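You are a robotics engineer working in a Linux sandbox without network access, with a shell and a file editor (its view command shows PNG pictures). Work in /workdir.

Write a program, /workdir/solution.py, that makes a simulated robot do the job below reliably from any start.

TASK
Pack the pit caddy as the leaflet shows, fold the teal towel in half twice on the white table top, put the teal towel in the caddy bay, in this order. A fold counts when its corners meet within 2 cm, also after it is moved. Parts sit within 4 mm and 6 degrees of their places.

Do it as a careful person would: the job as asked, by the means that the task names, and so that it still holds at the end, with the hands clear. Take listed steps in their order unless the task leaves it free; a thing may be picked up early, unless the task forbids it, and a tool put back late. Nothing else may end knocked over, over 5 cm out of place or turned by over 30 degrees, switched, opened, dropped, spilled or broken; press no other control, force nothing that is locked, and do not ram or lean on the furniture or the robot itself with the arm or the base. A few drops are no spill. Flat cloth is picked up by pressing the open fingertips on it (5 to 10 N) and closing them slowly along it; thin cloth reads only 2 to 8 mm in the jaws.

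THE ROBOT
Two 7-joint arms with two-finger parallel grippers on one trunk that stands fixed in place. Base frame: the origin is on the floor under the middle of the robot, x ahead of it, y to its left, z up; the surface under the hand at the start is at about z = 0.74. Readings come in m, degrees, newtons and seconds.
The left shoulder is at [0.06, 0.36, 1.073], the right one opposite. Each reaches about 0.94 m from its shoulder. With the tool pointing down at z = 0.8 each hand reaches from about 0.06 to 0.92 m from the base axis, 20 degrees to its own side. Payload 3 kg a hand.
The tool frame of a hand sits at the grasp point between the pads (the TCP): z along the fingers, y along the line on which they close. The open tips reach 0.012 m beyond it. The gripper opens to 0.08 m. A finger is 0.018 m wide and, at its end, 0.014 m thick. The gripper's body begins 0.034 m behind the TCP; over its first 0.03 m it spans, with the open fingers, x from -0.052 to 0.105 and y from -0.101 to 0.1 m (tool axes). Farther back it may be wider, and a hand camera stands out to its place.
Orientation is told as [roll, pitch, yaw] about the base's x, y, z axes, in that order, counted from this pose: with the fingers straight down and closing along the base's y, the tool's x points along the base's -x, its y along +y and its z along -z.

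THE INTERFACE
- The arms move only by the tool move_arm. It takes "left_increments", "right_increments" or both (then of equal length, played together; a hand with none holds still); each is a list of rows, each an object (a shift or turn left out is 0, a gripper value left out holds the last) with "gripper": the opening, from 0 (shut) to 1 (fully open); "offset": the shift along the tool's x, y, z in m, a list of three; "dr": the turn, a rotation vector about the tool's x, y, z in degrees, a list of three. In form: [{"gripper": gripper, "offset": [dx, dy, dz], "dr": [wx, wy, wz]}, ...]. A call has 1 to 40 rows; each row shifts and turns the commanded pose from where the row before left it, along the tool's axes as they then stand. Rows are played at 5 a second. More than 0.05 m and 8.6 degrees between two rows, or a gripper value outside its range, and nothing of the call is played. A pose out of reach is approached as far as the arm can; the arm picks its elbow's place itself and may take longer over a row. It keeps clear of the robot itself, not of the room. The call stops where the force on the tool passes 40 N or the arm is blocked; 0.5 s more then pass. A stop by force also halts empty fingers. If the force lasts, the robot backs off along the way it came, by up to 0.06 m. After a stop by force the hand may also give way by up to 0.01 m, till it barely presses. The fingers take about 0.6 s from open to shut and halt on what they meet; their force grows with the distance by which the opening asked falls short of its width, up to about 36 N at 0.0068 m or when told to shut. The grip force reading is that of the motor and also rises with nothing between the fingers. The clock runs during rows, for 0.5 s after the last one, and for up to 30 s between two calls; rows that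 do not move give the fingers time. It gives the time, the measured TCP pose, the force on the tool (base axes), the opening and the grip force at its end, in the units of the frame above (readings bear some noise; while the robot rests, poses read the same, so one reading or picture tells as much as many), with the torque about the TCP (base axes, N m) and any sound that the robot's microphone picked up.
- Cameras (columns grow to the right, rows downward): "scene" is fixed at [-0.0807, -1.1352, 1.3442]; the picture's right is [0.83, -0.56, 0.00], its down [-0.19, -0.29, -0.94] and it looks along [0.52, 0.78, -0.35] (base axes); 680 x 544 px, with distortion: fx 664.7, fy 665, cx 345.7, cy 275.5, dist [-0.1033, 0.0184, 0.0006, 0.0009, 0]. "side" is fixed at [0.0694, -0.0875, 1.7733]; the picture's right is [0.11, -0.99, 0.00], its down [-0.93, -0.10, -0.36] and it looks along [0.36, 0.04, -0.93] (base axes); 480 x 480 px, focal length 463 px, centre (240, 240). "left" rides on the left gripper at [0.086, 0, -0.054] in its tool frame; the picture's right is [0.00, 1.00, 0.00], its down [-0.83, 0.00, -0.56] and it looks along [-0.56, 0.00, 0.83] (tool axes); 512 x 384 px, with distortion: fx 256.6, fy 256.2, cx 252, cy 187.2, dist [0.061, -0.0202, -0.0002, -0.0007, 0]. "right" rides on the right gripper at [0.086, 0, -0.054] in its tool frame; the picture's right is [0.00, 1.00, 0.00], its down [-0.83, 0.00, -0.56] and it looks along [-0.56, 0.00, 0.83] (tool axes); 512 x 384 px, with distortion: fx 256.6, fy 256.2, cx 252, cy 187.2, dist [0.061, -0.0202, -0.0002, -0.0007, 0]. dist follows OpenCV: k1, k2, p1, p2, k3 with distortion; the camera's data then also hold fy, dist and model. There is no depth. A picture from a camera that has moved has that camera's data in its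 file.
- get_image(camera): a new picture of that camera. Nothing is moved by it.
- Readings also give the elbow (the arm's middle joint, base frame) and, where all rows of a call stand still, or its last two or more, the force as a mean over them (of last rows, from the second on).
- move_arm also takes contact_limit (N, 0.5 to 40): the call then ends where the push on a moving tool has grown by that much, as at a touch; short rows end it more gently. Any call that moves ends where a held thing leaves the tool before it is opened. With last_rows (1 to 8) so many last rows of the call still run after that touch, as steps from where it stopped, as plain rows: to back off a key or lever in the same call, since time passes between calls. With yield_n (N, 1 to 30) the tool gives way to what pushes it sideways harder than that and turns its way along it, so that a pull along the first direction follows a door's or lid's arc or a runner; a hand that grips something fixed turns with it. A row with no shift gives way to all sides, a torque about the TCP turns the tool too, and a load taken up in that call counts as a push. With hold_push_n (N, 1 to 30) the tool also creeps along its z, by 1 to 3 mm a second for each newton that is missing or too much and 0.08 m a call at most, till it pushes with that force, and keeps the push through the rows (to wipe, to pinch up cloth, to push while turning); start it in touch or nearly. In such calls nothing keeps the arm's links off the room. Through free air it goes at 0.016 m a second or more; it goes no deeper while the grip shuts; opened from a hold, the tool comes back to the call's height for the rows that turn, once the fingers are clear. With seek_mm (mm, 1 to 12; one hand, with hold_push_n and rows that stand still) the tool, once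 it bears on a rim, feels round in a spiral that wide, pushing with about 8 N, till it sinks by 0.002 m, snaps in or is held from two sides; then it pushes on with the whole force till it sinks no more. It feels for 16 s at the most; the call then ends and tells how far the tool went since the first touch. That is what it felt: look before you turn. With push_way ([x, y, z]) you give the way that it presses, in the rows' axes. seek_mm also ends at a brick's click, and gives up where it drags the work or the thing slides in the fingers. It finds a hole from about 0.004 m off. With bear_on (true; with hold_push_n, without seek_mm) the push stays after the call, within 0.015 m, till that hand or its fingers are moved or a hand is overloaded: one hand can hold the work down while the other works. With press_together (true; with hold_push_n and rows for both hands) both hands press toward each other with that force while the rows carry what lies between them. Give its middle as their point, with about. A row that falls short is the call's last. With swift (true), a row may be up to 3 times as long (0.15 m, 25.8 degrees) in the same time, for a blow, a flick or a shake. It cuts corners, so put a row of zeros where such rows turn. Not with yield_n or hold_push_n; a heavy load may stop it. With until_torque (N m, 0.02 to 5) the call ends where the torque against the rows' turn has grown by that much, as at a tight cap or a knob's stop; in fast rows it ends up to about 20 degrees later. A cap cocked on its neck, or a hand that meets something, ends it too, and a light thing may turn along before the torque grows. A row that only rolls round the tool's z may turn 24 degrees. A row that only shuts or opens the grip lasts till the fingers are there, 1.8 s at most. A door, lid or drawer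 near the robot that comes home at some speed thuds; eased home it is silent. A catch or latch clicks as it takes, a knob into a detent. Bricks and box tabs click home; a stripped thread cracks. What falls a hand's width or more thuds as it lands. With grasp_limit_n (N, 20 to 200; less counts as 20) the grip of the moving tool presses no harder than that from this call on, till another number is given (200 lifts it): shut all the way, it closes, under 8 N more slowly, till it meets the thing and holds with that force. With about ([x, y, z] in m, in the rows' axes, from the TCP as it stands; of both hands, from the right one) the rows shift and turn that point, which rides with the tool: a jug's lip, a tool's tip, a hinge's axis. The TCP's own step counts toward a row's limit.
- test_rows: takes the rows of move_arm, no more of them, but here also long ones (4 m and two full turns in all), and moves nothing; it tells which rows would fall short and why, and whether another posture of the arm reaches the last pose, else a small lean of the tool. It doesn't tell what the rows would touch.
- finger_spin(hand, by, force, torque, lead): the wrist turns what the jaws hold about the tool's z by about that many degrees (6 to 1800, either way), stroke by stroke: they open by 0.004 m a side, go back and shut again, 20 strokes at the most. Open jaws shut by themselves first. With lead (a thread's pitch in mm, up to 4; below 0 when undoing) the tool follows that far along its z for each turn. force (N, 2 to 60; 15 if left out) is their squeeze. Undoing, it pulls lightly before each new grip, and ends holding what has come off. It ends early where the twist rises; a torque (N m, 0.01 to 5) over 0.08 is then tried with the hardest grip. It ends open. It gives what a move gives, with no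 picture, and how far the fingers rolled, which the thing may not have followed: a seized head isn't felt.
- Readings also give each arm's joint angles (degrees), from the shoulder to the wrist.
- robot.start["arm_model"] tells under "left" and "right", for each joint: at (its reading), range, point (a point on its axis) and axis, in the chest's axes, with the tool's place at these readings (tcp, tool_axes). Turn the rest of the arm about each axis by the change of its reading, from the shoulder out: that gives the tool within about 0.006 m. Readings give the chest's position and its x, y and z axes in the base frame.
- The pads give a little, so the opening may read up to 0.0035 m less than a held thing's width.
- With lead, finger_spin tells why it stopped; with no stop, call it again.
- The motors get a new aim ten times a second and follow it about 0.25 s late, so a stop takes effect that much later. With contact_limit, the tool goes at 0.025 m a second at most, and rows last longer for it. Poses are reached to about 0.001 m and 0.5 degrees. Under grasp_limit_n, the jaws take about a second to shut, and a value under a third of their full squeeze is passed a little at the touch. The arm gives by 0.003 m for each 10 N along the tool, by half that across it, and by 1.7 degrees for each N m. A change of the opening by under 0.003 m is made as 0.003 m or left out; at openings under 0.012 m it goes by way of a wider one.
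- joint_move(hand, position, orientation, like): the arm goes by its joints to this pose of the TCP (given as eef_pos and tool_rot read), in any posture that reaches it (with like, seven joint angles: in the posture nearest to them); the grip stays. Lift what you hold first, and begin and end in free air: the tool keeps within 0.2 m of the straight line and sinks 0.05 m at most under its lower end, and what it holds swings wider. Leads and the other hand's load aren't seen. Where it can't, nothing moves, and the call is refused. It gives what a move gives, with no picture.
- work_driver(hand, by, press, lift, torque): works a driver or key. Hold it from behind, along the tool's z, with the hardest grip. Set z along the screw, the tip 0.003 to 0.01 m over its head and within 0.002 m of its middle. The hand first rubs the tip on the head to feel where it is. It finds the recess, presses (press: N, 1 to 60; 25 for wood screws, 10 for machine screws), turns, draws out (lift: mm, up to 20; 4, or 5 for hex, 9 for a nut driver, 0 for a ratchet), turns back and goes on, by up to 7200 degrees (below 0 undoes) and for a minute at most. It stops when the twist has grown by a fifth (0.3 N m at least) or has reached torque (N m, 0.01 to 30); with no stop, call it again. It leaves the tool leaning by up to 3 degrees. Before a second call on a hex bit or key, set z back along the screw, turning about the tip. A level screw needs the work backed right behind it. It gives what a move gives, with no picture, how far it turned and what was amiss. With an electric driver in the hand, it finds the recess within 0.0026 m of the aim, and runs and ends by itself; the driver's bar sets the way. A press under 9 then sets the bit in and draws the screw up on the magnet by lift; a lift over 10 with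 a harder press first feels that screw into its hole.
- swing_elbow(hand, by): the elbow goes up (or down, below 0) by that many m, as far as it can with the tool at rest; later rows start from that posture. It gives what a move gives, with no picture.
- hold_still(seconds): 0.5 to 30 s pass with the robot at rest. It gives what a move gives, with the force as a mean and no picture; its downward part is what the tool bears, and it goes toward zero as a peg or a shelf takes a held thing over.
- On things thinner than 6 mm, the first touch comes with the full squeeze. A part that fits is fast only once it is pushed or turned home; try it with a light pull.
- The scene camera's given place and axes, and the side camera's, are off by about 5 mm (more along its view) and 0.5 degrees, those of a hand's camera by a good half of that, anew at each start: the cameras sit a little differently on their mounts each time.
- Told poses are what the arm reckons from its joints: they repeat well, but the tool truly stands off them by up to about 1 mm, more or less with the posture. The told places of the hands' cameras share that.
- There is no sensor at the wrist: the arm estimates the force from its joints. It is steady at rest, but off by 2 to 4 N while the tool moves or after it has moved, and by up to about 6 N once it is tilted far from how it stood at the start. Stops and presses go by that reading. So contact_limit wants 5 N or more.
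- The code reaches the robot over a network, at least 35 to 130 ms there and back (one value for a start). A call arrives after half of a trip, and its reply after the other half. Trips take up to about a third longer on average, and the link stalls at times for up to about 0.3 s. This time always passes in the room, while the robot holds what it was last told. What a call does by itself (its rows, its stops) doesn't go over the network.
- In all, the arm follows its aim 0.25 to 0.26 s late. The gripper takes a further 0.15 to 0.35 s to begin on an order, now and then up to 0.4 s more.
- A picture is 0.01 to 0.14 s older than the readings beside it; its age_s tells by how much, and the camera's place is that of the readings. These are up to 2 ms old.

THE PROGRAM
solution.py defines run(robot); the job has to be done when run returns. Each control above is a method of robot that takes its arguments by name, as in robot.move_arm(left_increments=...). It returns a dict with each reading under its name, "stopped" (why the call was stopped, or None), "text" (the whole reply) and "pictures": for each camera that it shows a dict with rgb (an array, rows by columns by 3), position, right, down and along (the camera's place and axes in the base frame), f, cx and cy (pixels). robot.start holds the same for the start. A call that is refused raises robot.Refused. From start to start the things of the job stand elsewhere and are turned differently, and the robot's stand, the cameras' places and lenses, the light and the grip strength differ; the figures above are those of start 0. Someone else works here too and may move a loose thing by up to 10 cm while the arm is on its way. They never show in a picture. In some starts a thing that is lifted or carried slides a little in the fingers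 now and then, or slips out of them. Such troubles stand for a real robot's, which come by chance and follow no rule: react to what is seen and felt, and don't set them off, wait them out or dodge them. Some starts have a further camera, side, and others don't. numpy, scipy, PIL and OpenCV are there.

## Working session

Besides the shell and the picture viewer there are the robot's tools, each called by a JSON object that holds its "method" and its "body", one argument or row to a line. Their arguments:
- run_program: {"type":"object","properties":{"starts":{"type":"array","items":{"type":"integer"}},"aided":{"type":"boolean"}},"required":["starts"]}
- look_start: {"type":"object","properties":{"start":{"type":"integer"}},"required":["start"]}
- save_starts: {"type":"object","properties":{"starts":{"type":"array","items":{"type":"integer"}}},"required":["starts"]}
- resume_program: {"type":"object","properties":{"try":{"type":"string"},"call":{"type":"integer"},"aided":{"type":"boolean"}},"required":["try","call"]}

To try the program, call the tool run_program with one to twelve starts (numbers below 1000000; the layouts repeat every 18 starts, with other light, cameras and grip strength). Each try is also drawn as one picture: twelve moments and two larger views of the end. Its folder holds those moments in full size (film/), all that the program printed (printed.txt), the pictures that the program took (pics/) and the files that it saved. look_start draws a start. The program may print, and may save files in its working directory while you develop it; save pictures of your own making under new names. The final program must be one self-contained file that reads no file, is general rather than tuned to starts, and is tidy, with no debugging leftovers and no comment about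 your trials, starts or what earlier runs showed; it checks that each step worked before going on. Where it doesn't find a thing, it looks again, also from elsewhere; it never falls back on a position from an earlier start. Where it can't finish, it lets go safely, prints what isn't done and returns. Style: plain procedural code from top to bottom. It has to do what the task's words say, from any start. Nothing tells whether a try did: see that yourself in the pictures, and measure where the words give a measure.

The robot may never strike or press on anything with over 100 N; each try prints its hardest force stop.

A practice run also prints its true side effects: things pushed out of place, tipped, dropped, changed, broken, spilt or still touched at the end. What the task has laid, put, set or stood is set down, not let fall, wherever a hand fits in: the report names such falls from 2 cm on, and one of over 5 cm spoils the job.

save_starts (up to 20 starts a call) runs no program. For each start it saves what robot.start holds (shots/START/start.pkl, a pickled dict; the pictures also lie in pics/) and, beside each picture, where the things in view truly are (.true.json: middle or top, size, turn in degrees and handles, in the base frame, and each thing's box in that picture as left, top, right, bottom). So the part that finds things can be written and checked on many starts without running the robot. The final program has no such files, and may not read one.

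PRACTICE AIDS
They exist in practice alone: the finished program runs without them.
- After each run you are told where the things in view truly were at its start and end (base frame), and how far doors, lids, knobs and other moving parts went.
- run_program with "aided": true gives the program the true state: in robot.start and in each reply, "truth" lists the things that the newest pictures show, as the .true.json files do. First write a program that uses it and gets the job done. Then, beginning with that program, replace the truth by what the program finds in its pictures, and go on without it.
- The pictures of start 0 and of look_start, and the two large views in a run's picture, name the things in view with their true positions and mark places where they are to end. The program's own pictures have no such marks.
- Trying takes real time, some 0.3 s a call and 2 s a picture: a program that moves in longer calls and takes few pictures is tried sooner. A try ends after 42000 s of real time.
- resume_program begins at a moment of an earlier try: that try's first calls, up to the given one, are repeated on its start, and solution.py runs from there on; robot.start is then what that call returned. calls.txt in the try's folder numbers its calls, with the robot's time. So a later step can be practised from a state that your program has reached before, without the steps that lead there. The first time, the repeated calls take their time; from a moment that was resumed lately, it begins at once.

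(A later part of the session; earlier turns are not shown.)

```bash
cd /workdir; cat src/a_base.py src/c_move.py; cat w/dev.py w/exp.py w/e3.py
```

```text
"""Pack the pit caddy, fold the teal towel twice and lay it in the caddy's bay.

Lengths are in metres and angles in degrees, in the robot's base frame. A pose is
[x, y, z, roll, pitch, yaw]. Heights of things are counted from the table top.
"""
from collections import Counter
from contextlib import suppress
from itertools import permutations, product

import cv2
import numpy as np
from scipy import ndimage
from scipy.spatial import cKDTree
from scipy.spatial.transform import Rotation

HANDS = ("left", "right")
UP = np.array([0.0, 0.0, 1.0])
TOOL_DOWN = np.diag([-1.0, 1.0, -1.0])

state = {}


class Unfinished(Exception):
    """Tells which step of the job could not be done."""


# ---------------------------------------------------------------- geometry

def unit(v):
    v = np.asarray(v, float)
    return v / np.maximum(np.linalg.norm(v, axis=-1, keepdims=True), 1e-9)


def wrap(angle, period=360.0):
    return (angle + period / 2) % period - period / 2


def heading(v):
    v = np.asarray(v, float)
    return np.degrees(np.arctan2(v[..., 1], v[..., 0]))


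def direction(angle):
    return np.stack([np.cos(np.radians(angle)), np.sin(np.radians(angle))], -1)


def length(v):
    return np.linalg.norm(v, axis=-1)


def dot(a, b):
    return np.sum(a * b, axis=-1)


def turn(yaw, pitch=0.0, roll=0.0):
    return Rotation.from_euler("xyz", [roll, pitch, yaw], degrees=True).as_matrix()


def tool_axes(pose):
    angles = np.asarray(pose, float)[..., 3:]
    turns = Rotation.from_euler("xyz", angles.reshape(-1, 3), degrees=True).as_matrix()
    return turns.reshape(angles.shape[:-1] + (3, 3)) @ TOOL_DOWN


def pose_from(position, axes):
    return np.r_[position, Rotation.from_matrix(axes @ TOOL_DOWN).as_euler("xyz", degrees=True)]


def segment(a, b, count):
    return np.linspace(np.asarray(a, float), np.asarray(b, float), count)


def arc(radius, height, first=0.0, last=360.0, count=40):
    angles = np.radians(np.linspace(first, last, count, endpoint=last - first < 360))
    return np.c_[radius * np.cos(angles), radius * np.sin(angles), np.full(count, height)]


def lattice(*ranges):
    """All combinations of the given values, one to a row."""
    return np.stack(np.meshgrid(*ranges, indexing="ij"), -1).reshape(-1, len(ranges))


# ---------------------------------------------------------------- moving

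def note(reply, exact=()):
    """Keeps the readings, and from them the estimate of each hand's commanded pose."""
    state["reply"] = reply
    for hand in HANDS:
        pose = np.array(list(reply[hand + "_eef_pos"]) + list(reply[hand + "_tool_rot"]), float)
        aim = state["aim"].get(hand, pose)
        pose[3:] = aim[3:] + wrap(pose[3:] - aim[3:])
        error = pose - aim
        near = np.linalg.norm(error[:3]) < 0.002 and np.abs(error[3:]).max() < 0.8
        state["aim"][hand] = aim + error * (0.25 if near and hand not in exact else 1.0)
        state["pose"][hand] = pose
        state["width"][hand] = reply[hand + "_gripper_width"]


def rows_through(poses):
    """The rows that lead from the first pose through the others."""
    rows = []
    for a, b in zip(poses, poses[1:]):
        axes = tool_axes(a)
        twist = Rotation.from_matrix(axes.T @ tool_axes(b)).as_rotvec(degrees=True)
        rows.append({"offset": (axes.T @ (b[:3] - a[:3])).tolist(), "dr": twist.tolist()})
    return rows


def fine_paths(ways, step, swing):
    """Each hand's waypoints cut into equally many steps, from its commanded pose on."""
    paths = {hand: [state["aim"][hand]] for hand in ways}
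    for goals in zip(*ways.values()):
        gaps = [np.asarray(goal, float) - paths[hand][-1] for hand, goal in zip(ways, goals)]
        count = max(max(np.linalg.norm(gap[:3]) / step, np.hypot(abs(gap[3]) + abs(gap[5]), gap[4]) / swing)
                    for gap in gaps)
        for hand, goal in zip(ways, goals):
            paths[hand] += list(segment(paths[hand][-1], goal, max(int(np.ceil(count)), 1) + 1)[1:])
    return paths


def mind_elbow(robot, hand):
    """Raises an elbow that has swung outward, away from the wall beside the robot."""
    astray = np.array(state["reply"][hand + "_elbow"]) - arm_points(hand, state["pose"][hand])[0]
    if SIDE[hand] * astray[1] > 0.07:
        note(robot.swing_elbow(hand=hand, by=0.2))


def move(robot, ways, step=0.04, opening=None, **options):
    """Moves hands through their waypoints together; returns why it stopped, or None."""
    paths, batch = fine_paths(ways, step, 7.5), 10 if step >= 0.02 else 40
    for first in range(0, len(next(iter(paths.values()))) - 1, batch):
        rows = {}
        for hand, path in paths.items():
            stretch = path[first:first + batch + 1]
            rows[hand + "_increments"] = rows_through(stretch)
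            if opening is not None:
                rows[hand + "_increments"][0]["gripper"] = float(np.clip(opening / 0.08, 0, 1))
            state["aim"][hand] = stretch[-1]
        reply = robot.move_arm(**rows, **options)
        note(reply, exact=ways if reply["stopped"] else ())
        for hand in ways if step > 0.01 and not options else ():
            mind_elbow(robot, hand)
        if reply["stopped"] or "out of reach" in reply["text"]:
            return reply["stopped"] or "out of reach"
    return None


def go(robot, hand, *poses, **options):
    return move(robot, {hand: poses}, **options)


def trust_readings(*hands):
    """Counts the next move from the measured pose, which takes out the arm's steady error."""
    for hand in hands:
        state["aim"][hand] = state["pose"][hand].copy()


def set_jaws(robot, hand, opening, **options):
    note(robot.move_arm(**{hand + "_increments": [{"gripper": float(np.clip(opening / 0.08, 0, 1))}]}, **options))
    return state["width"][hand]


def in_reach(robot, ways):
    """Whether the arms can follow these waypoints from where they are."""
    paths = fine_paths(ways, 1.0, 45.0)
    try:
        reply = robot.test_rows(**{hand + "_increments": rows_through(path) for hand, path in paths.items()})
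    except robot.Refused:
        return False
    return "fall short" not in reply["text"]


def at_height(pose, height):
    return np.r_[pose[:2], state["table"] + height, pose[3:]]


def raised(pose, by):
    return np.asarray(pose, float) + [0, 0, by, 0, 0, 0]


SHOULDERS = {"left": np.array([0.06, 0.36, 1.073]), "right": np.array([0.06, -0.36, 1.073])}
SIDE = {"left": 1.0, "right": -1.0}


def wrist_yaw(hand, place, yaw):
    """The yaw as the wrist can reach it at this place, and how many degrees it has to spare."""
    middle = heading(np.asarray(place)[..., :2] - SHOULDERS[hand][:2]) - 45.0 * SIDE[hand]
    off = wrap(yaw - middle)
    return middle + off, 164.0 - np.abs(off)


def strain(hand, poses):
    """How awkward poses are for the arm, from 0 (easy) to 1 and more (not to be used)."""
    fingers = tool_axes(poses)[..., 2]
    wrist = poses[..., :3] - 0.207 * fingers - SHOULDERS[hand]
    stretch = length(wrist)
    bend = 10 + 100 * stretch - np.degrees(np.arcsin(dot(fingers[..., :2], unit(wrist[..., :2]))))
    return np.max([0 * stretch, (stretch - 0.68) / 0.11, (0.42 - stretch) / 0.12, (40 - bend) / 20,
                   (60 - wrist_yaw(hand, poses, poses[..., 5])[1]) / 45], axis=0)


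ARM_RADII = np.array([0.08, 0.08, 0.08, 0.08, 0.075, 0.06, 0.05, 0.035, 0.035, 0.025])


def arm_points(hand, poses):
    """Points along an arm whose elbow is up, from the elbow to the hand's camera."""
    across, along, fingers = np.moveaxis(tool_axes(poses), -1, 0)
    flange = poses[..., :3] - 0.207 * fingers - SHOULDERS[hand]
    wrist = flange - 0.088 * unit(flange - dot(flange, fingers)[..., None] * fingers)
    reach, line = length(wrist)[..., None], unit(wrist)
    out = (0.327 ** 2 - 0.393 ** 2 + reach ** 2) / (2 * reach)
    elbow = out * line + np.sqrt(np.maximum(0.327 ** 2 - out ** 2, 0)) * unit(UP - line[..., 2:] * line)
    palm = flange + 0.13 * fingers
    points = [*np.linspace(elbow, wrist, 5), flange, flange + 0.07 * fingers,
              palm + 0.07 * along, palm - 0.07 * along, palm + 0.09 * across]
    return np.stack(points, -2) + SHOULDERS[hand]


def effort(ways, apart=0.09):
    """The worst strain along the hands' ways; it counts too if the arms aren't this far apart."""
    worst = [strain(hand, poses) for hand, poses in ways.items()]
    if len(ways) == 2:
        left, right = (arm_points(hand, ways[hand]) for hand in HANDS)
        gaps = length(left[..., None, :] - right[..., None, :, :]) - ARM_RADII - ARM_RADII[:, None]
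        worst.append((apart - gaps.min(axis=(-2, -1))) / 0.08)
    return np.max(worst, axis=(0, -1))


def hand_blocks(opening):
    """The hand as boxes in its tool frame: low corners and high corners."""
    half = opening / 2
    blocks = [([-0.020, -0.102, -0.055], [0.020, 0.102, -0.034]),
              ([-0.030, -0.103, -0.125], [0.030, 0.103, -0.055]),
              ([-0.052, -0.030, -0.090], [-0.030, 0.030, -0.050]),
              ([0.072, -0.016, -0.082], [0.108, 0.016, -0.043]),
              ([0.030, -0.007, -0.105], [0.060, 0.007, -0.079]),
              ([0.060, -0.007, -0.090], [0.080, 0.007, -0.069]),
              ([-0.060, -0.090, -0.170], [0.060, 0.090, -0.125]),
              ([-0.075, -0.075, -0.290], [0.075, 0.075, -0.170])]
    for thick, top, bottom in ((0.015, -0.008, 0.012), (0.019, -0.014, -0.008), (0.023, -0.02, -0.014),
                               (0.027, -0.034, -0.02)):
        blocks.append(([-0.010, half, top], [0.010, half + thick, bottom]))
        blocks.append(([-0.010, -half - thick, top], [0.010, -half, bottom]))
    return np.array(blocks, np.float32).transpose(1, 0, 2)


def clearance(pose, opening, cloud):
    """The least distance from the hand at this pose to the cloud's points; 0 at the table or a wall."""
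    axes = tool_axes(pose)
    low, high = hand_blocks(opening)
    middles, sizes = pose[:3] + (low + high) / 2 @ axes.T, (high - low) / 2 @ np.abs(axes.T)
    if (middles - sizes)[:, 2].min() < state["table"] + 0.001 or ((middles + sizes)[:, :2] > state["walls"]).any():
        return 0.0
    local = ((cloud - pose[:3]) @ axes).astype(np.float32)
    local = local[(np.abs(local[:, :2]).max(axis=1) < 0.14) & (local[:, 2] < 0.045)]
    if not len(local):
        return 0.03
    outside = np.maximum(np.maximum(low - local[:, None], local[:, None] - high), 0)
    return min(0.03, float(np.sqrt((outside ** 2).sum(axis=2).min())))


# ---------------- DEV instrumentation (not part of the final program)
import pickle as _pk, time as _tm, traceback as _tb, sys as _sys
np.set_printoptions(suppress=True, precision=4, linewidth=250)
_D = {"n": 0, "depth": 0, "looks": 0}
def _fmt(x):
    if isinstance(x, dict):
        if "foot" in x: return "<%s %s %s z%s y%.0f%s>" % (x["colour"], x["kind"], (x["foot"]*1000).round(1), np.degrees(x["axes"][:2,2]).round(1), heading(x["axes"][:,0]), " s%.2f" % x["score"] if "score" in x else "")
        if "raw" in x: return "view%s" % x.get("id", "")
        if "spot" in x: return "seat(%s %s %.3f)" % (x["colour"], x["kind"], x["rest"])
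        return "{" + ",".join("%s:%s" % (k, _fmt(v)) for k, v in x.items()) + "}"
    if isinstance(x, np.ndarray): return str(x.round(4)) if x.size < 13 else "arr%s" % (x.shape,)
    if isinstance(x, (list, tuple)): return "[" + ", ".join(map(_fmt, x[:12])) + "]"
    if isinstance(x, (float, np.floating)): return "%.4g" % x
    if hasattr(x, "move_arm"): return ""
    return str(x)
def log(*a):
    with open("log.txt", "a") as f: f.write("%4d %6.1f %s%s\n" % (_D["n"], state.get("reply", {}).get("t", 0), " " * _D["depth"], " ".join(map(_fmt, a))))
def _wrap(name, args=True, pre=False, extra=None):
    f = globals().get(name)
    if f is None: return
    def g(*a, **k):
        if pre: log(">", name, *(a if args else ()))
        _D["depth"] += 1; t = _tm.process_time()
        try: r = f(*a, **k)
        finally: _D["depth"] -= 1
        log(name, *(a if args and not pre else ()), "->", r, *(extra() if extra else ()), "cpu%.1f" % (_tm.process_time() - t) if _tm.process_time() - t > 1 else "")
        return r
    globals()[name] = g
_look = look
def look(robot, hand):
    v = _look(robot, hand); _D["looks"] += 1; v["id"] = "%d%s" % (_D["n"], hand[0])
    p = _D["pic"]
    with open("looks%s.pkl" % (_D["looks"] // 100 or ""), "ab") as f:
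        _pk.dump(dict(n=_D["n"], hand=hand, by=_sys._getframe(1).f_code.co_name, pic={k: x for k, x in p.items() if k != "rgb"}, png=cv2.imencode(".png", p["rgb"])[1], pose=v["pose"], width=state["width"][hand], mount=state["mount"].get(hand), truth=_D.get("truth"),
                      state={k: x for k, x in state.items() if k not in ("views", "reply", "heaps")}), f)
    return v
class _Robot:
    def __init__(s, r): s.r = r; s.start = r.start; s.Refused = r.Refused
    def __getattr__(s, name):
        f = getattr(s.r, name)
        def g(**k):
            _D["n"] += 1
            try: r = f(**k)
            except s.Refused as e: log("REFUSED", name, str(e)[:200]); raise
            if "truth" in r: _D["truth"] = r["truth"]
            if name == "get_image": _D["pic"] = r["pictures"][k["camera"]]
            elif name in ("swing_elbow", "joint_move"): log("SWING" if name[0] == "s" else "UNWIND", _sys._getframe(1).f_code.co_name, k["hand"], state["reply"][k["hand"] + "_elbow"], r[k["hand"] + "_elbow"], np.round(state["reply"][k["hand"] + "_joint angles"]), np.round(r[k["hand"] + "_joint angles"]))
            elif name == "test_rows":
                if "fall short" in r["text"]: log("short:", r["text"][:130].replace("\n", " "))
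            else:
                snd = [l for l in r["text"].splitlines() if "sound" in l.lower() or "heard" in l.lower()]
                extra = [l for l in r["text"].splitlines() if "out of reach" in l or (l.split(":")[0] not in r and not l.startswith(("chest", "left_", "right_", "t:")))]
                if "blocked" in str(r.get("stopped")): log("BLOCK", r["left_elbow"], r["right_elbow"], np.round(r["left_joint angles"]), np.round(r["right_joint angles"]))
                if extra and not r.get("stopped"): log("TEXT", " | ".join(extra)[:400])
                if r.get("stopped") or snd or "contact_limit" in k or "hold_push_n" in k:
                    log("STOP" if r.get("stopped") else "move", str(r.get("stopped")).replace("the force on the tool changed by as much as was asked","touch")[:330], snd, *[(h[0], np.array(r[h + "_eef_pos"]), np.array(r[h + "_force"]), r[h + "_gripper_width"], *((np.array(r[h + "_torque"]), np.array(r[h + "_tool_rot"])) if "hold_push_n" in k else ())) for h in HANDS if h + "_increments" in k])
            return r
        return g
for _n in ("find_caddy", "find_leaflet", "find_mount", "nothing_moved", "in_reach"): _wrap(_n, args=False)
for _n in ("refit_caddy",): _wrap(_n)
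for _n in ("check_grip", "set_jaws"): _wrap(_n)
_wrap("plan_transfer", args=False)
for _n in ("fill_seat", "pick_up", "insert", "shift", "set_down"): _wrap(_n, pre=True)
_wrap("survey", extra=lambda: (len(state["views"]), state["parts"]))
_pl = part_likeness
def part_likeness(views, part, *a, **k):
    r = _pl(views, part, *a, **k)
    if _sys._getframe(1).f_code.co_name in ("pick_up", "fill_seat") or (_sys._getframe(1).f_code.co_name == "nothing_moved" and r < 0.5): log("likeness", views, part, r)
    return r
_run = run
def run(robot):
    try: _run(_Robot(robot))
    except Exception: log(_tb.format_exc()); print(_tb.format_exc()[-600:])
    log("END", [s["filled"] for s in state["seats"]]); _pk.dump({k: x for k, x in state.items() if k not in ("views", "reply")}, open("state.pkl", "wb"))
    print("calls", _D["n"], "looks", _D["looks"], "filled", sum(s["filled"] for s in state["seats"]))
for _n in ("plan_lift", "clean_edge"): _wrap(_n, args=False)
_wrap("lay_down", args=False, extra=lambda: (state["way"], state["aim"]["left"].round(2), state["aim"]["right"].round(2)))
_wrap("nip", extra=lambda: (state["width"],))
for _n in ("pull_taut", "edge_near"): _wrap(_n)
for _n in ("fold_along", "fold_across", "take_ridge", "draw_packet", "give_up"): _wrap(_n, pre=True)
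_wrap("spread_once", args=False, pre=True)
_lo = loop_of
def loop_of(o, *a):
    r = _lo(o, *a); c, st = rectangle_of(o); log("RECT", (length(np.roll(c, -1, 0) - c) * 1000).round(), round(st * 1000, 1), "->", r); return r

_wrap("take_corner", args=False)
def plane_img(v, lo, hi, res=.001):
    P = np.stack(np.broadcast_arrays(np.arange(hi[0], lo[0], -res)[:, None], np.arange(hi[1], lo[1], -res)[None], .742), -1)
    uv = project(v, P).astype(np.float32)
    return np.uint8(255 * np.clip(cv2.remap(v["rgb"], uv[..., 0], uv[..., 1], cv2.INTER_CUBIC)[:, :, ::-1] * .7, 0, 1) ** .7).copy()
def save_img(tag, im):
    _D["snaps"] = _D.get("snaps", 0) + 1; cv2.imwrite("s%02d_%s.png" % (_D["snaps"], tag), im)
def truth_corners():
    t = [t for t in (_D.get("truth") or []) if "towel" in t["name"]]
    return np.array(t[0]["own_corners"]) if t else None
def draw_outline(views, o, tag="see"):
    mid = (o.min(0) + o.max(0)) / 2; lo, hi, res = mid - .26, mid + .26, .0012
    im = plane_img(min(views, key=lambda v: length(v["at"][:2] - mid)), lo, hi, res)
    px = lambda p: (int((hi[1] - p[1]) / res), int((hi[0] - p[0]) / res))
    for p in o[::2]: cv2.circle(im, px(p), 0, (0, 255, 255), -1)
    for c in corners_of(o, views)[:7]:
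        cv2.line(im, px(c["tip"]), px(c["tip"] + .03 * c["inward"]), (0, 0, 255), 1); cv2.putText(im, "%.2f%s" % (c["score"], "f" * int(c["flat"])), px(c["tip"] - .02 * c["inward"] + [0, .015]), 0, .45, (0, 0, 200), 1)
    tc = truth_corners()
    if tc is not None:
        for k, p in enumerate(tc): cv2.circle(im, px(p), 3, (255, 0, 255), 1); cv2.putText(im, str(k), px(p + [0, -.005, 0]), 0, .4, (255, 0, 255), 1)
        log("TRUE", tc.ravel(), np.array([length(tc[i] - tc[j]) for i, j in ((0, 1), (1, 2), (2, 3), (3, 0), (0, 2), (1, 3))]).round(3))
    cv2.putText(im, "n%d mid %.2f %.2f area %.4f" % (_D["n"], *mid, area_of(o)), (4, im.shape[0] - 6), 0, .45, (255, 0, 0), 1)
    save_img(tag, im)
_to = towel_outline
def towel_outline(views, *a, **k):
    o = _to(views, *a, **k)
    if o is not None and _sys._getframe(1).f_code.co_name in ("see_towel", "see_packet"): draw_outline(views, o)
    return o

_pl2 = plan_lift
def plan_lift(robot, o, cs):
    picks, poses = _pl2(robot, o, cs)
    name = "s%02d_see.png" % _D["snaps"]; im = cv2.imread(name); hi = centre_of(o) + .26
    px = lambda p: (int((hi[1] - p[1]) / .0012), int((hi[0] - p[0]) / .0012))
    for p in poses.values():
        for s in (-1, 1): cv2.circle(im, px(p[:2] + s * .032 * direction(p[5] + 90)), 5, (255, 255, 255), 2)
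    cv2.imwrite(name, im); return picks, poses

def scene_snap(robot, tag):
    im = robot.get_image(camera="scene")["pictures"]["scene"]["rgb"][:, :, ::-1]
    cv2.imwrite("h%02d_%s.jpg" % (_D.get("snaps", 0), tag), im)
_ho = hang_out
def hang_out(robot, hands):
    r = _ho(robot, hands); log("HANG", r, state["width"])
    if _D.get("shake_snaps"): scene_snap(robot, "b")
    return r
_wrap("fold_over", args=False, pre=True); _wrap("corner_near")


# ---------------- experiment harness: resume from a packed state
def _packed_state(robot):
    import glob as _g
    best = None
    for f in sorted(_g.glob("/workdir/ckpt/*.pkl")):
        s = _pk.load(open(f, "rb"))
        if s["_id"] == CKPT: best = s
    state.update(best); state.update(aim={}, folds=0, way=None, rounds=0, parts=[])
    note(robot.start)
    _D["truth"] = robot.start.get("truth")
def towel_truth():
    return [t for t in (_D.get("truth") or []) if "towel" in t["name"]]
def snap(robot, tag="", cams=("scene", "side")):
    for c in cams:
        try: r = robot.get_image(camera=c)
        except Exception as e: continue
        _D["snaps"] = _D.get("snaps", 0) + 1
        cv2.imwrite("s%02d_%s_%s.png" % (_D["snaps"], tag, c), r["pictures"][c]["rgb"][:, :, ::-1])
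    log("SNAP", tag)
def run(robot):
    r = _Robot(robot)
    try:
        _packed_state(r); experiment(r)
    except Exception: log(_tb.format_exc()); print(_tb.format_exc()[-600:])
    _pk.dump({k: x for k, x in state.items() if k not in ("views", "reply")}, open("state.pkl", "wb"))
def tpinch(robot, hand, xy, yaw, opening=0.04, pitch=0, push=7, n=8):
    pose = np.array([xy[0], xy[1], 0.74 + 0.012, 0, pitch, yaw], float)
    hop(robot, {hand: raised(pose, 0.12)}, opening=opening)
    go(robot, hand, raised(pose, 0.012), step=0.03)
    rows = [{}] * 3 + [{"gripper": opening / 0.08 * (1 - (k + 1) / n)} for k in range(n)] + [{}] * 2
    r = robot.move_arm(**{hand + "_increments": rows}, hold_push_n=push, push_way=(tool_axes(pose).T @ -UP).tolist(), grasp_limit_n=200)
    note(r, exact=(hand,))
def hsnap(robot, hand, tag):
    v = look(robot, hand); _D["snaps"] = _D.get("snaps", 0) + 1
    cv2.imwrite("s%02d_%s_%s.png" % (_D["snaps"], tag, hand), v["raw"][:, :, ::-1]); return v
def own(robot, k=None):
    robot.get_image(camera="side")
    c = np.array(towel_truth()[0]["own_corners"]); return c if k is None else c[k]
def pair(x, z, y0, half, pitch=0):
    return {"left": np.r_[x, y0 + half, z, 0, pitch, -90], "right": np.r_[x, y0 - half, z, 0, pitch, 90]}
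def both(robot, poses, **k):
    return move(robot, {h: [p[h] for p in poses] for h in HANDS}, **k)
def top(robot, tag="t", x=0.45, y=-0.24):
    hop(robot, {"left": np.r_[0.44, 0.3, 1.08, 0, 20, 0], "right": np.r_[x + .1, y, 1.12, 0, 34, 0]}, opening=0.08)
    hsnap(robot, "right", tag); snap(robot, tag, ("side",))
def stretch(robot, x, z, y0, h0, hmax=0.24):
    both(robot, [pair(x, z, y0, h0)], step=0.03)
    both(robot, [pair(x, z, y0, hmax)], step=0.005, contact_limit=5)
    return (state["pose"]["left"][1] - state["pose"]["right"][1]) / 2
def edge_pinch(robot, hand, c, other, inside, along=0.018, inward=0.02, w=0.05, **k):
    e = unit((other - c)[:2]); n = np.array([-e[1], e[0]]); n *= np.sign(n @ (inside - c)[:2])
    xy = c[:2] + along * e + inward * n
    tpinch(robot, hand, xy, wrist_yaw(hand, xy, heading(e))[0], w, n=10, **k)
def home(robot):
    for h in HANDS:
        hop(robot, {h: np.r_[0.5, 0.1 if h == "left" else -0.4, 1.05, 0, 0, -30 * SIDE[h]]})
        note(robot.swing_elbow(hand=h, by=0.2))
def lean(p, deg):
    """fingers lean toward +x by deg"""
    return {h: pose_from(q[:3], turn(0, -deg) @ tool_axes(q)) for h, q in p.items()}
def pinch2(robot, hand, xy, inward, w, roll=0, push=7, n=10, pitch=0, flip=0):
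    """inward: unit vector from the edge into the cloth; roll>0 lowers the outer finger"""
    yaw = wrist_yaw(hand, xy, heading(inward) - 90 + flip)[0]
    pose = np.array([xy[0], xy[1], 0.752, 0, pitch, yaw], float)
    ax = np.cross(np.r_[inward, 0], UP)
    pose = pose_from(pose[:3], Rotation.from_rotvec(ax * roll, degrees=True).as_matrix() @ tool_axes(pose)); pose[5] = yaw
    hop(robot, {hand: raised(pose, 0.05)}, opening=w)
    go(robot, hand, raised(pose, 0.008), step=0.02)
    rows = [{}] * 4 + [{"gripper": w / 0.08 * (1 - (k + 1) / n)} for k in range(n)] + [{}] * 2
    note(robot.move_arm(**{hand + "_increments": rows}, hold_push_n=push, push_way=(tool_axes(pose).T @ -UP).tolist(), grasp_limit_n=200), exact=(hand,))
    return pose
def unjam(robot):
    go(robot, "right", state["aim"]["right"] + [0.12, -0.1, 0.1, 0, 0, 0])
    hop(robot, {"left": rest_pose("left")})
    hop(robot, {"right": np.r_[0.55, -0.35, 1.0, 0, 0, 0]}); note(robot.swing_elbow(hand="right", by=0.2))
def nip_rows(w, slide=0.0, n=10):
    return [{}] * 4 + [{"gripper": w / 0.08 * (1 - (k + 1) / n), "offset": [0, slide / n, 0]} for k in range(n)] + [{}] * 2
def nip_both(robot, poses, w=0.04, push=7):
    hop(robot, {h: raised(p, 0.10) for h, p in poses.items()}, opening=w)
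    for h in poses: note(robot.swing_elbow(hand=h, by=0.2))
    move(robot, {h: [raised(p, 0.010)] for h, p in poses.items()}, step=0.03)
    for h, p in poses.items():
        note(robot.move_arm(**{h + "_increments": nip_rows(w)}, hold_push_n=push, push_way=(tool_axes(p).T @ -UP).tolist(), grasp_limit_n=200), exact=(h,))
def report(robot, tag):
    snap(robot, tag, ("side",)); c = np.array(towel_truth()[0]["own_corners"])
    log("DIST", tag, np.array([length(c[i] - c[j]) for i, j in ((0, 1), (1, 2), (2, 3), (3, 0), (0, 2), (1, 3))]))
def press_drag(robot, spots, way, push=4, step=0.008, pitch=-15):
    across = heading(spots["left"] - spots["right"]) - 90
    poses = {h: fingertips_down(spots[h], wrist_yaw(h, spots[h], across - 90 * SIDE[h])[0], pitch) for h in spots}
    stand_back(robot)
    move(robot, approach(poses), opening=0)
    move(robot, {h: [raised(p, 0.03)] for h, p in poses.items()})
    for h in poses: trust_readings(h)
    move(robot, {h: [raised(p, 0.005)] for h, p in poses.items()})
    n = int(length(way) / step)
    rows = {h + "_increments": [{}] * 5 + [{"offset": (np.r_[way, 0] / n @ tool_axes(p)).tolist()}] * n for h, p in poses.items()}
    note(robot.move_arm(**rows, hold_push_n=push, push_way=(-UP @ tool_axes(poses["left"])).tolist()), exact=HANDS)
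    move(robot, {h: [raised(state["aim"][h], 0.05)] for h in poses})
def two_nips(robot, spots, closing=None, pitch=-15):
    across = heading(spots["left"] - spots["right"]) - 90
    poses = {h: fingertips_down(spots[h], wrist_yaw(h, spots[h], across - 90 * SIDE[h])[0], pitch) for h in spots}
    stand_back(robot)
    move(robot, approach(poses), opening=NIP_OPENING)
    return [nip(robot, h, p) for h, p in poses.items()]
def fixed_lay(robot, x, y, lead, spacing, hang, hands=HANDS, head=0.0):
    w = lay_ways(np.array([[x, y, head, lead]]), {h: -15 for h in hands}, spacing, hang)
    lead_in = abreast({h: w[h][0][0] for h in w})
    return lay_down(robot, {h: np.vstack([lead_in[h], w[h][0][1:]]) for h in w})
def quick(robot, tag):
    """side camera plan view with true corners"""
    go_up = {h: [np.r_[0.42, (0.25 if h == "left" else -0.62), 1.05, state["aim"][h][3:]]] for h in HANDS}
    stand_back(robot); move(robot, go_up)
    v = make_view(robot.get_image(camera="side")["pictures"]["side"]); c = truth_corners(); mid = c[:, :2].mean(0)
    lo, hi, res = mid - .26, mid + .26, .0012; im = plane_img(v, lo, hi, res)
    for k, p in enumerate(c): cv2.circle(im, (int((hi[1] - p[1]) / res), int((hi[0] - p[0]) / res)), 3, (255, 0, 255), 1)
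    save_img(tag, im); log("TRUE", tag, c.ravel(), np.array([length(c[i] - c[j]) for i, j in ((0, 1), (1, 2), (2, 3), (3, 0), (0, 2), (1, 3))]).round(3))
    return c[:, :2]
def sweep_lay(robot, hands, way, hang, end=0.012):
    a = {h: state["aim"][h].copy() for h in hands}
    z0 = {h: fingertips_down(a[h][:2], a[h][5], a[h][4])[2] for h in hands}
    course = [(0, hang + 0.02), (0.8 * hang, 0.72 * hang), (1.5 * hang, end + 0.01), (1.5 * hang + 0.02, end)]
    return move(robot, {h: [np.r_[a[h][:2] + way * s, z0[h] + z, a[h][3:]] for s, z in course] for h in hands}, step=0.012)

# ---- batch: fewer rounds
_ft = pack_towel
def pack_towel(robot):
    state["rounds"] = 38; log("PACKED"); _D["shake_snaps"] = True
    _ft(robot); log("DONE")
```

```bash
cd /workdir
cat w/e1.py; cat w/ck.py w/show.sh w/ed.py; cat src/y_run.py; grep -n "def \|^[A-Z_, ]* =" src/d_world.py src/f_survey.py src/b_cam.py
```

```text
CKPT = 171
def tc(robot):
    robot.get_image(camera="scene"); return truth_corners()
def gaps(robot, tag):
    c = tc(robot); w = state["way"]; f = lambda d: np.round(np.r_[-d[:2] @ w, d[:2] @ left_of(w), d[2]] * 1000)
    print(tag, "1-0", f(c[1] - c[0]), "2-3", f(c[2] - c[3]), "3-0", f(c[3] - c[0]), "z", np.round((c[:, 2] - .74) * 1000), list(state["width"].values())); return c
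def pics(robot, tag, hands=HANDS):
    for h in hands: hsnap(robot, h, tag)

def experiment(robot):
    state.update(way=state["_way"], folds=state["_folds"])
    c = gaps(robot, "strip"); inward = unit((c[3] - c[0])[:2]); n = left_of(inward); n *= np.sign(n @ state["way"])
    h = "right"; make_way(robot, [h]); edge = c[0, :2] + .06 * n; yaw = wrap(heading(n), 180)
    move(robot, approach({h: scoop_pose(edge, inward, yaw, -15, 3.5)}), opening=NIP_OPENING)
    edge = edge_near(hsnap(robot, h, "before"), edge, -inward)
    for k in range(3):
        nip(robot, {h: scoop_pose(edge, inward, yaw, -15, 3.5)}); gaps(robot, "nip"); hsnap(robot, h, "nip")
        if state["width"][h] > .003 or k == 2: break
        leave_cloth(robot, [h], NIP_OPENING)
    a = state["aim"][h].copy(); a[3] = 0
    P = lambda s, z: np.r_[a[:2] + inward * s, .754 + z, a[3:]]
    go(robot, h, P(.02, .04), P(.2, .3), P(.2, .37), step=.016); gaps(robot, "hang"); snap(robot, "hang", ("scene",))
    hang = .351
    go(robot, h, P(.036, .37), step=.02); go(robot, h, P(.036, hang - .004), P(.036 + .3 * hang, .83 * hang), P(.3, .14), step=.014); gaps(robot, "turn"); snap(robot, "turn", ("scene",))
    go(robot, h, P(.2, .14), P(.07, .07), step=.014); c = gaps(robot, "hover"); hsnap(robot, h, "hover")
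    goal = (c[2, :2] + c[3, :2]) / 2 + .06 * n + .013 * inward
    go(robot, h, raised(fingertips_down(goal, yaw, -15), .012), step=.014); gaps(robot, "down")
    leave_cloth(robot, [h], .08); gaps(robot, "left"); hsnap(robot, h, "left")
    see_towel(robot)
from lk import *
run,n,i=sys.argv[1],int(sys.argv[2]),int(sys.argv[3])
L=[L for L in looks(run) if L['n']<=n][-1]; s=pickle.load(open('/workdir/runs/%s/state.pkl'%run,'rb')); s.update(L['state']); s['_id']=i; s['_way']=L['state']['way']; s['_folds']=L['state']['folds']
pickle.dump(s,open('/workdir/ckpt/%d.pkl'%i,'wb')); print(L['n'],L['by'],s['_way'],s['towel'])
#!/bin/bash
# show.sh [cols] [scale] [glob]: log + montage of the newest run
d=$(ls -d /workdir/runs/* | tail -1); cd $d; echo $d; cut -c1-${W:-420} log.txt | tail -${N:-40}
python3 /workdir/w/mont.py /workdir/w/a.png ${1:-3} ${2:-0.8} ${3:-s??_*.png}
def sub(path, old, new):
    path='/workdir/'+path
    s=open(path).read(); assert s.count(old)==1,(path,old[:60],s.count(old)); open(path,'w').write(s.replace(old,new))
def setfn(path, name, new):
    """replace top-level function `name` by text new"""
    import re
    path='/workdir/'+path
    s=open(path).read(); m=re.search(r'^def %s\(.*?(?=\n\n\n|\Z)'%name,s,re.S|re.M); assert m,name
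    open(path,'w').write(s[:m.start()]+new.strip('\n')+s[m.end():]+('' if s[m.end():] else '\n'))


def run(robot):
    state.update(aim={}, pose={}, width={}, mount={}, table=0.74, seats=make_seats(), parts=[], heaps={},
                 folds=0, way=None, released=[], spacing=0.0, rounds=0, dice=np.random.default_rng(0))
    note(robot.start)
    try:
        first_looks(robot)
        pack_caddy(robot)
        pack_towel(robot)
    except Unfinished as trouble:
        print("Not done:", trouble)
    park(robot)
src/d_world.py:5:BOTTLE_COLOURS = ("purple", "green", "yellow", "red")
src/d_world.py:6:CADDY_HALF = np.array([0.1478, 0.1277])
src/d_world.py:7:CADDY_CORNER, RIM_HEIGHT, FOOT_HEIGHT, FOOT_INSET = 0.012, 0.0355, 0.0015, 0.002
src/d_world.py:8:CADDY_WALL, CADDY_FLOOR, CADDY_DIVIDER = 0.037, 0.004, 0.042
src/d_world.py:9:POST, POST_TOP = np.array([0.094, 0.088]), 0.118
src/d_world.py:10:SOCKETS, SOCKET_TOP = (np.array([0.094, -0.016]), np.array([0.094, -0.058])), 0.036
src/d_world.py:11:RINGS = {"yellow": np.array([0.120, 0.028]), "red": np.array([0.068, 0.028]),
src/d_world.py:13:RING_TOP, RING_RADII = 0.028, (0.0144, 0.0180)
src/d_world.py:14:BAY, BAY_HALF = np.array([-0.052, 0.0]), np.array([0.092, 0.124])
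src/d_world.py:15:WHEEL_RADIUS, WHEEL_HEIGHT = 0.029, 0.025
src/d_world.py:16:DISH_RADIUS = 0.022
src/d_world.py:17:PACK_SIZE, PACK_ROUNDING = np.array([0.025, 0.047, 0.096]), 0.0004
src/d_world.py:18:LABEL = np.array([[-0.0202, 0.036], [0.0202, 0.036], [0.0202, 0.0865], [-0.0202, 0.0865]])
src/d_world.py:19:BAND, CAP = (0.030, 0.050), (0.058, 0.074)
src/d_world.py:20:HEIGHTS = {"wheel": WHEEL_HEIGHT, "pack": 0.096, "bottle": 0.088}
src/d_world.py:21:LEAFLET_HALF, LEAFLET_SLOPE = 0.21, np.array([0.150, 0.263])
src/d_world.py:24:def placed(frame, points):
src/d_world.py:29:def in_caddy(spot, height=0.0):
src/d_world.py:33:def caddy_spots(points):
src/d_world.py:38:def span(low, high, gap):
src/d_world.py:42:def drum(radius, bottom, top):
src/d_world.py:46:def block(low, high, gap=0.007):
src/d_world.py:50:def part_cloud(part):
src/d_world.py:60:def caddy_cloud():
src/d_world.py:70:def leaflet_cloud():
src/d_world.py:78:def make_seats():
src/d_world.py:86:def seated(seat, frame=None):
src/d_world.py:93:def packed_clouds(frame=None):
src/d_world.py:97:def obstacles(without=()):
src/f_survey.py:5:OTHER = {"left": "right", "right": "left"}
src/f_survey.py:6:SAFE_HEIGHT = 0.30
src/f_survey.py:7:ROOM = np.array([0.46, 0.30])  # The hands stay this near to the caddy ahead and to the left, where walls stand.
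src/f_survey.py:10:def rest_pose(hand):
src/f_survey.py:16:def hop(robot, goals, **options):
src/f_survey.py:25:def park(robot):
src/f_survey.py:32:def unwind(robot):
src/f_survey.py:43:def first_looks(robot):
src/f_survey.py:73:def follow_caddy(view, search=True):
src/f_survey.py:83:def viewpoints():
src/f_survey.py:92:def look_from(robot, hand, pose):
src/f_survey.py:97:def table_cells(gap):
src/f_survey.py:109:def survey(robot):
src/f_survey.py:114:    def in_doubt(key):
src/b_cam.py:5:def make_view(picture, mount=None):
src/b_cam.py:22:def remounted(view, mount):
src/b_cam.py:28:def project(view, points):
src/b_cam.py:41:def sight_lines(view, pixels):
src/b_cam.py:48:def on_level(view, pixels, z):
src/b_cam.py:53:def sample(image, pixels):
src/b_cam.py:58:def ramp(value, low, high):
src/b_cam.py:62:HUES = {"red": (0, 20), "yellow": (45, 17), "green": (130, 27), "teal": (176, 23),
src/b_cam.py:66:def layer(view, name):
src/b_cam.py:96:def fit_outline(views, outline, guess, leeway, reaches=(6, 4, 3, 2, 2)):
src/b_cam.py:107:    def traced(parameters):
src/b_cam.py:147:PAD_EDGES = (([0.0087, 0.043, 0.00926], [0.0087, 0.048, 0.00926], [0, 0, 1]),
src/b_cam.py:154:def find_mount(view, pose):
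src/b_cam.py:168:    def outline(mount, _):
src/b_cam.py:175:def finger_mask(view, pose, width):
src/b_cam.py:188:def covered(view, clouds):
src/b_cam.py:196:def look(robot, hand):
```

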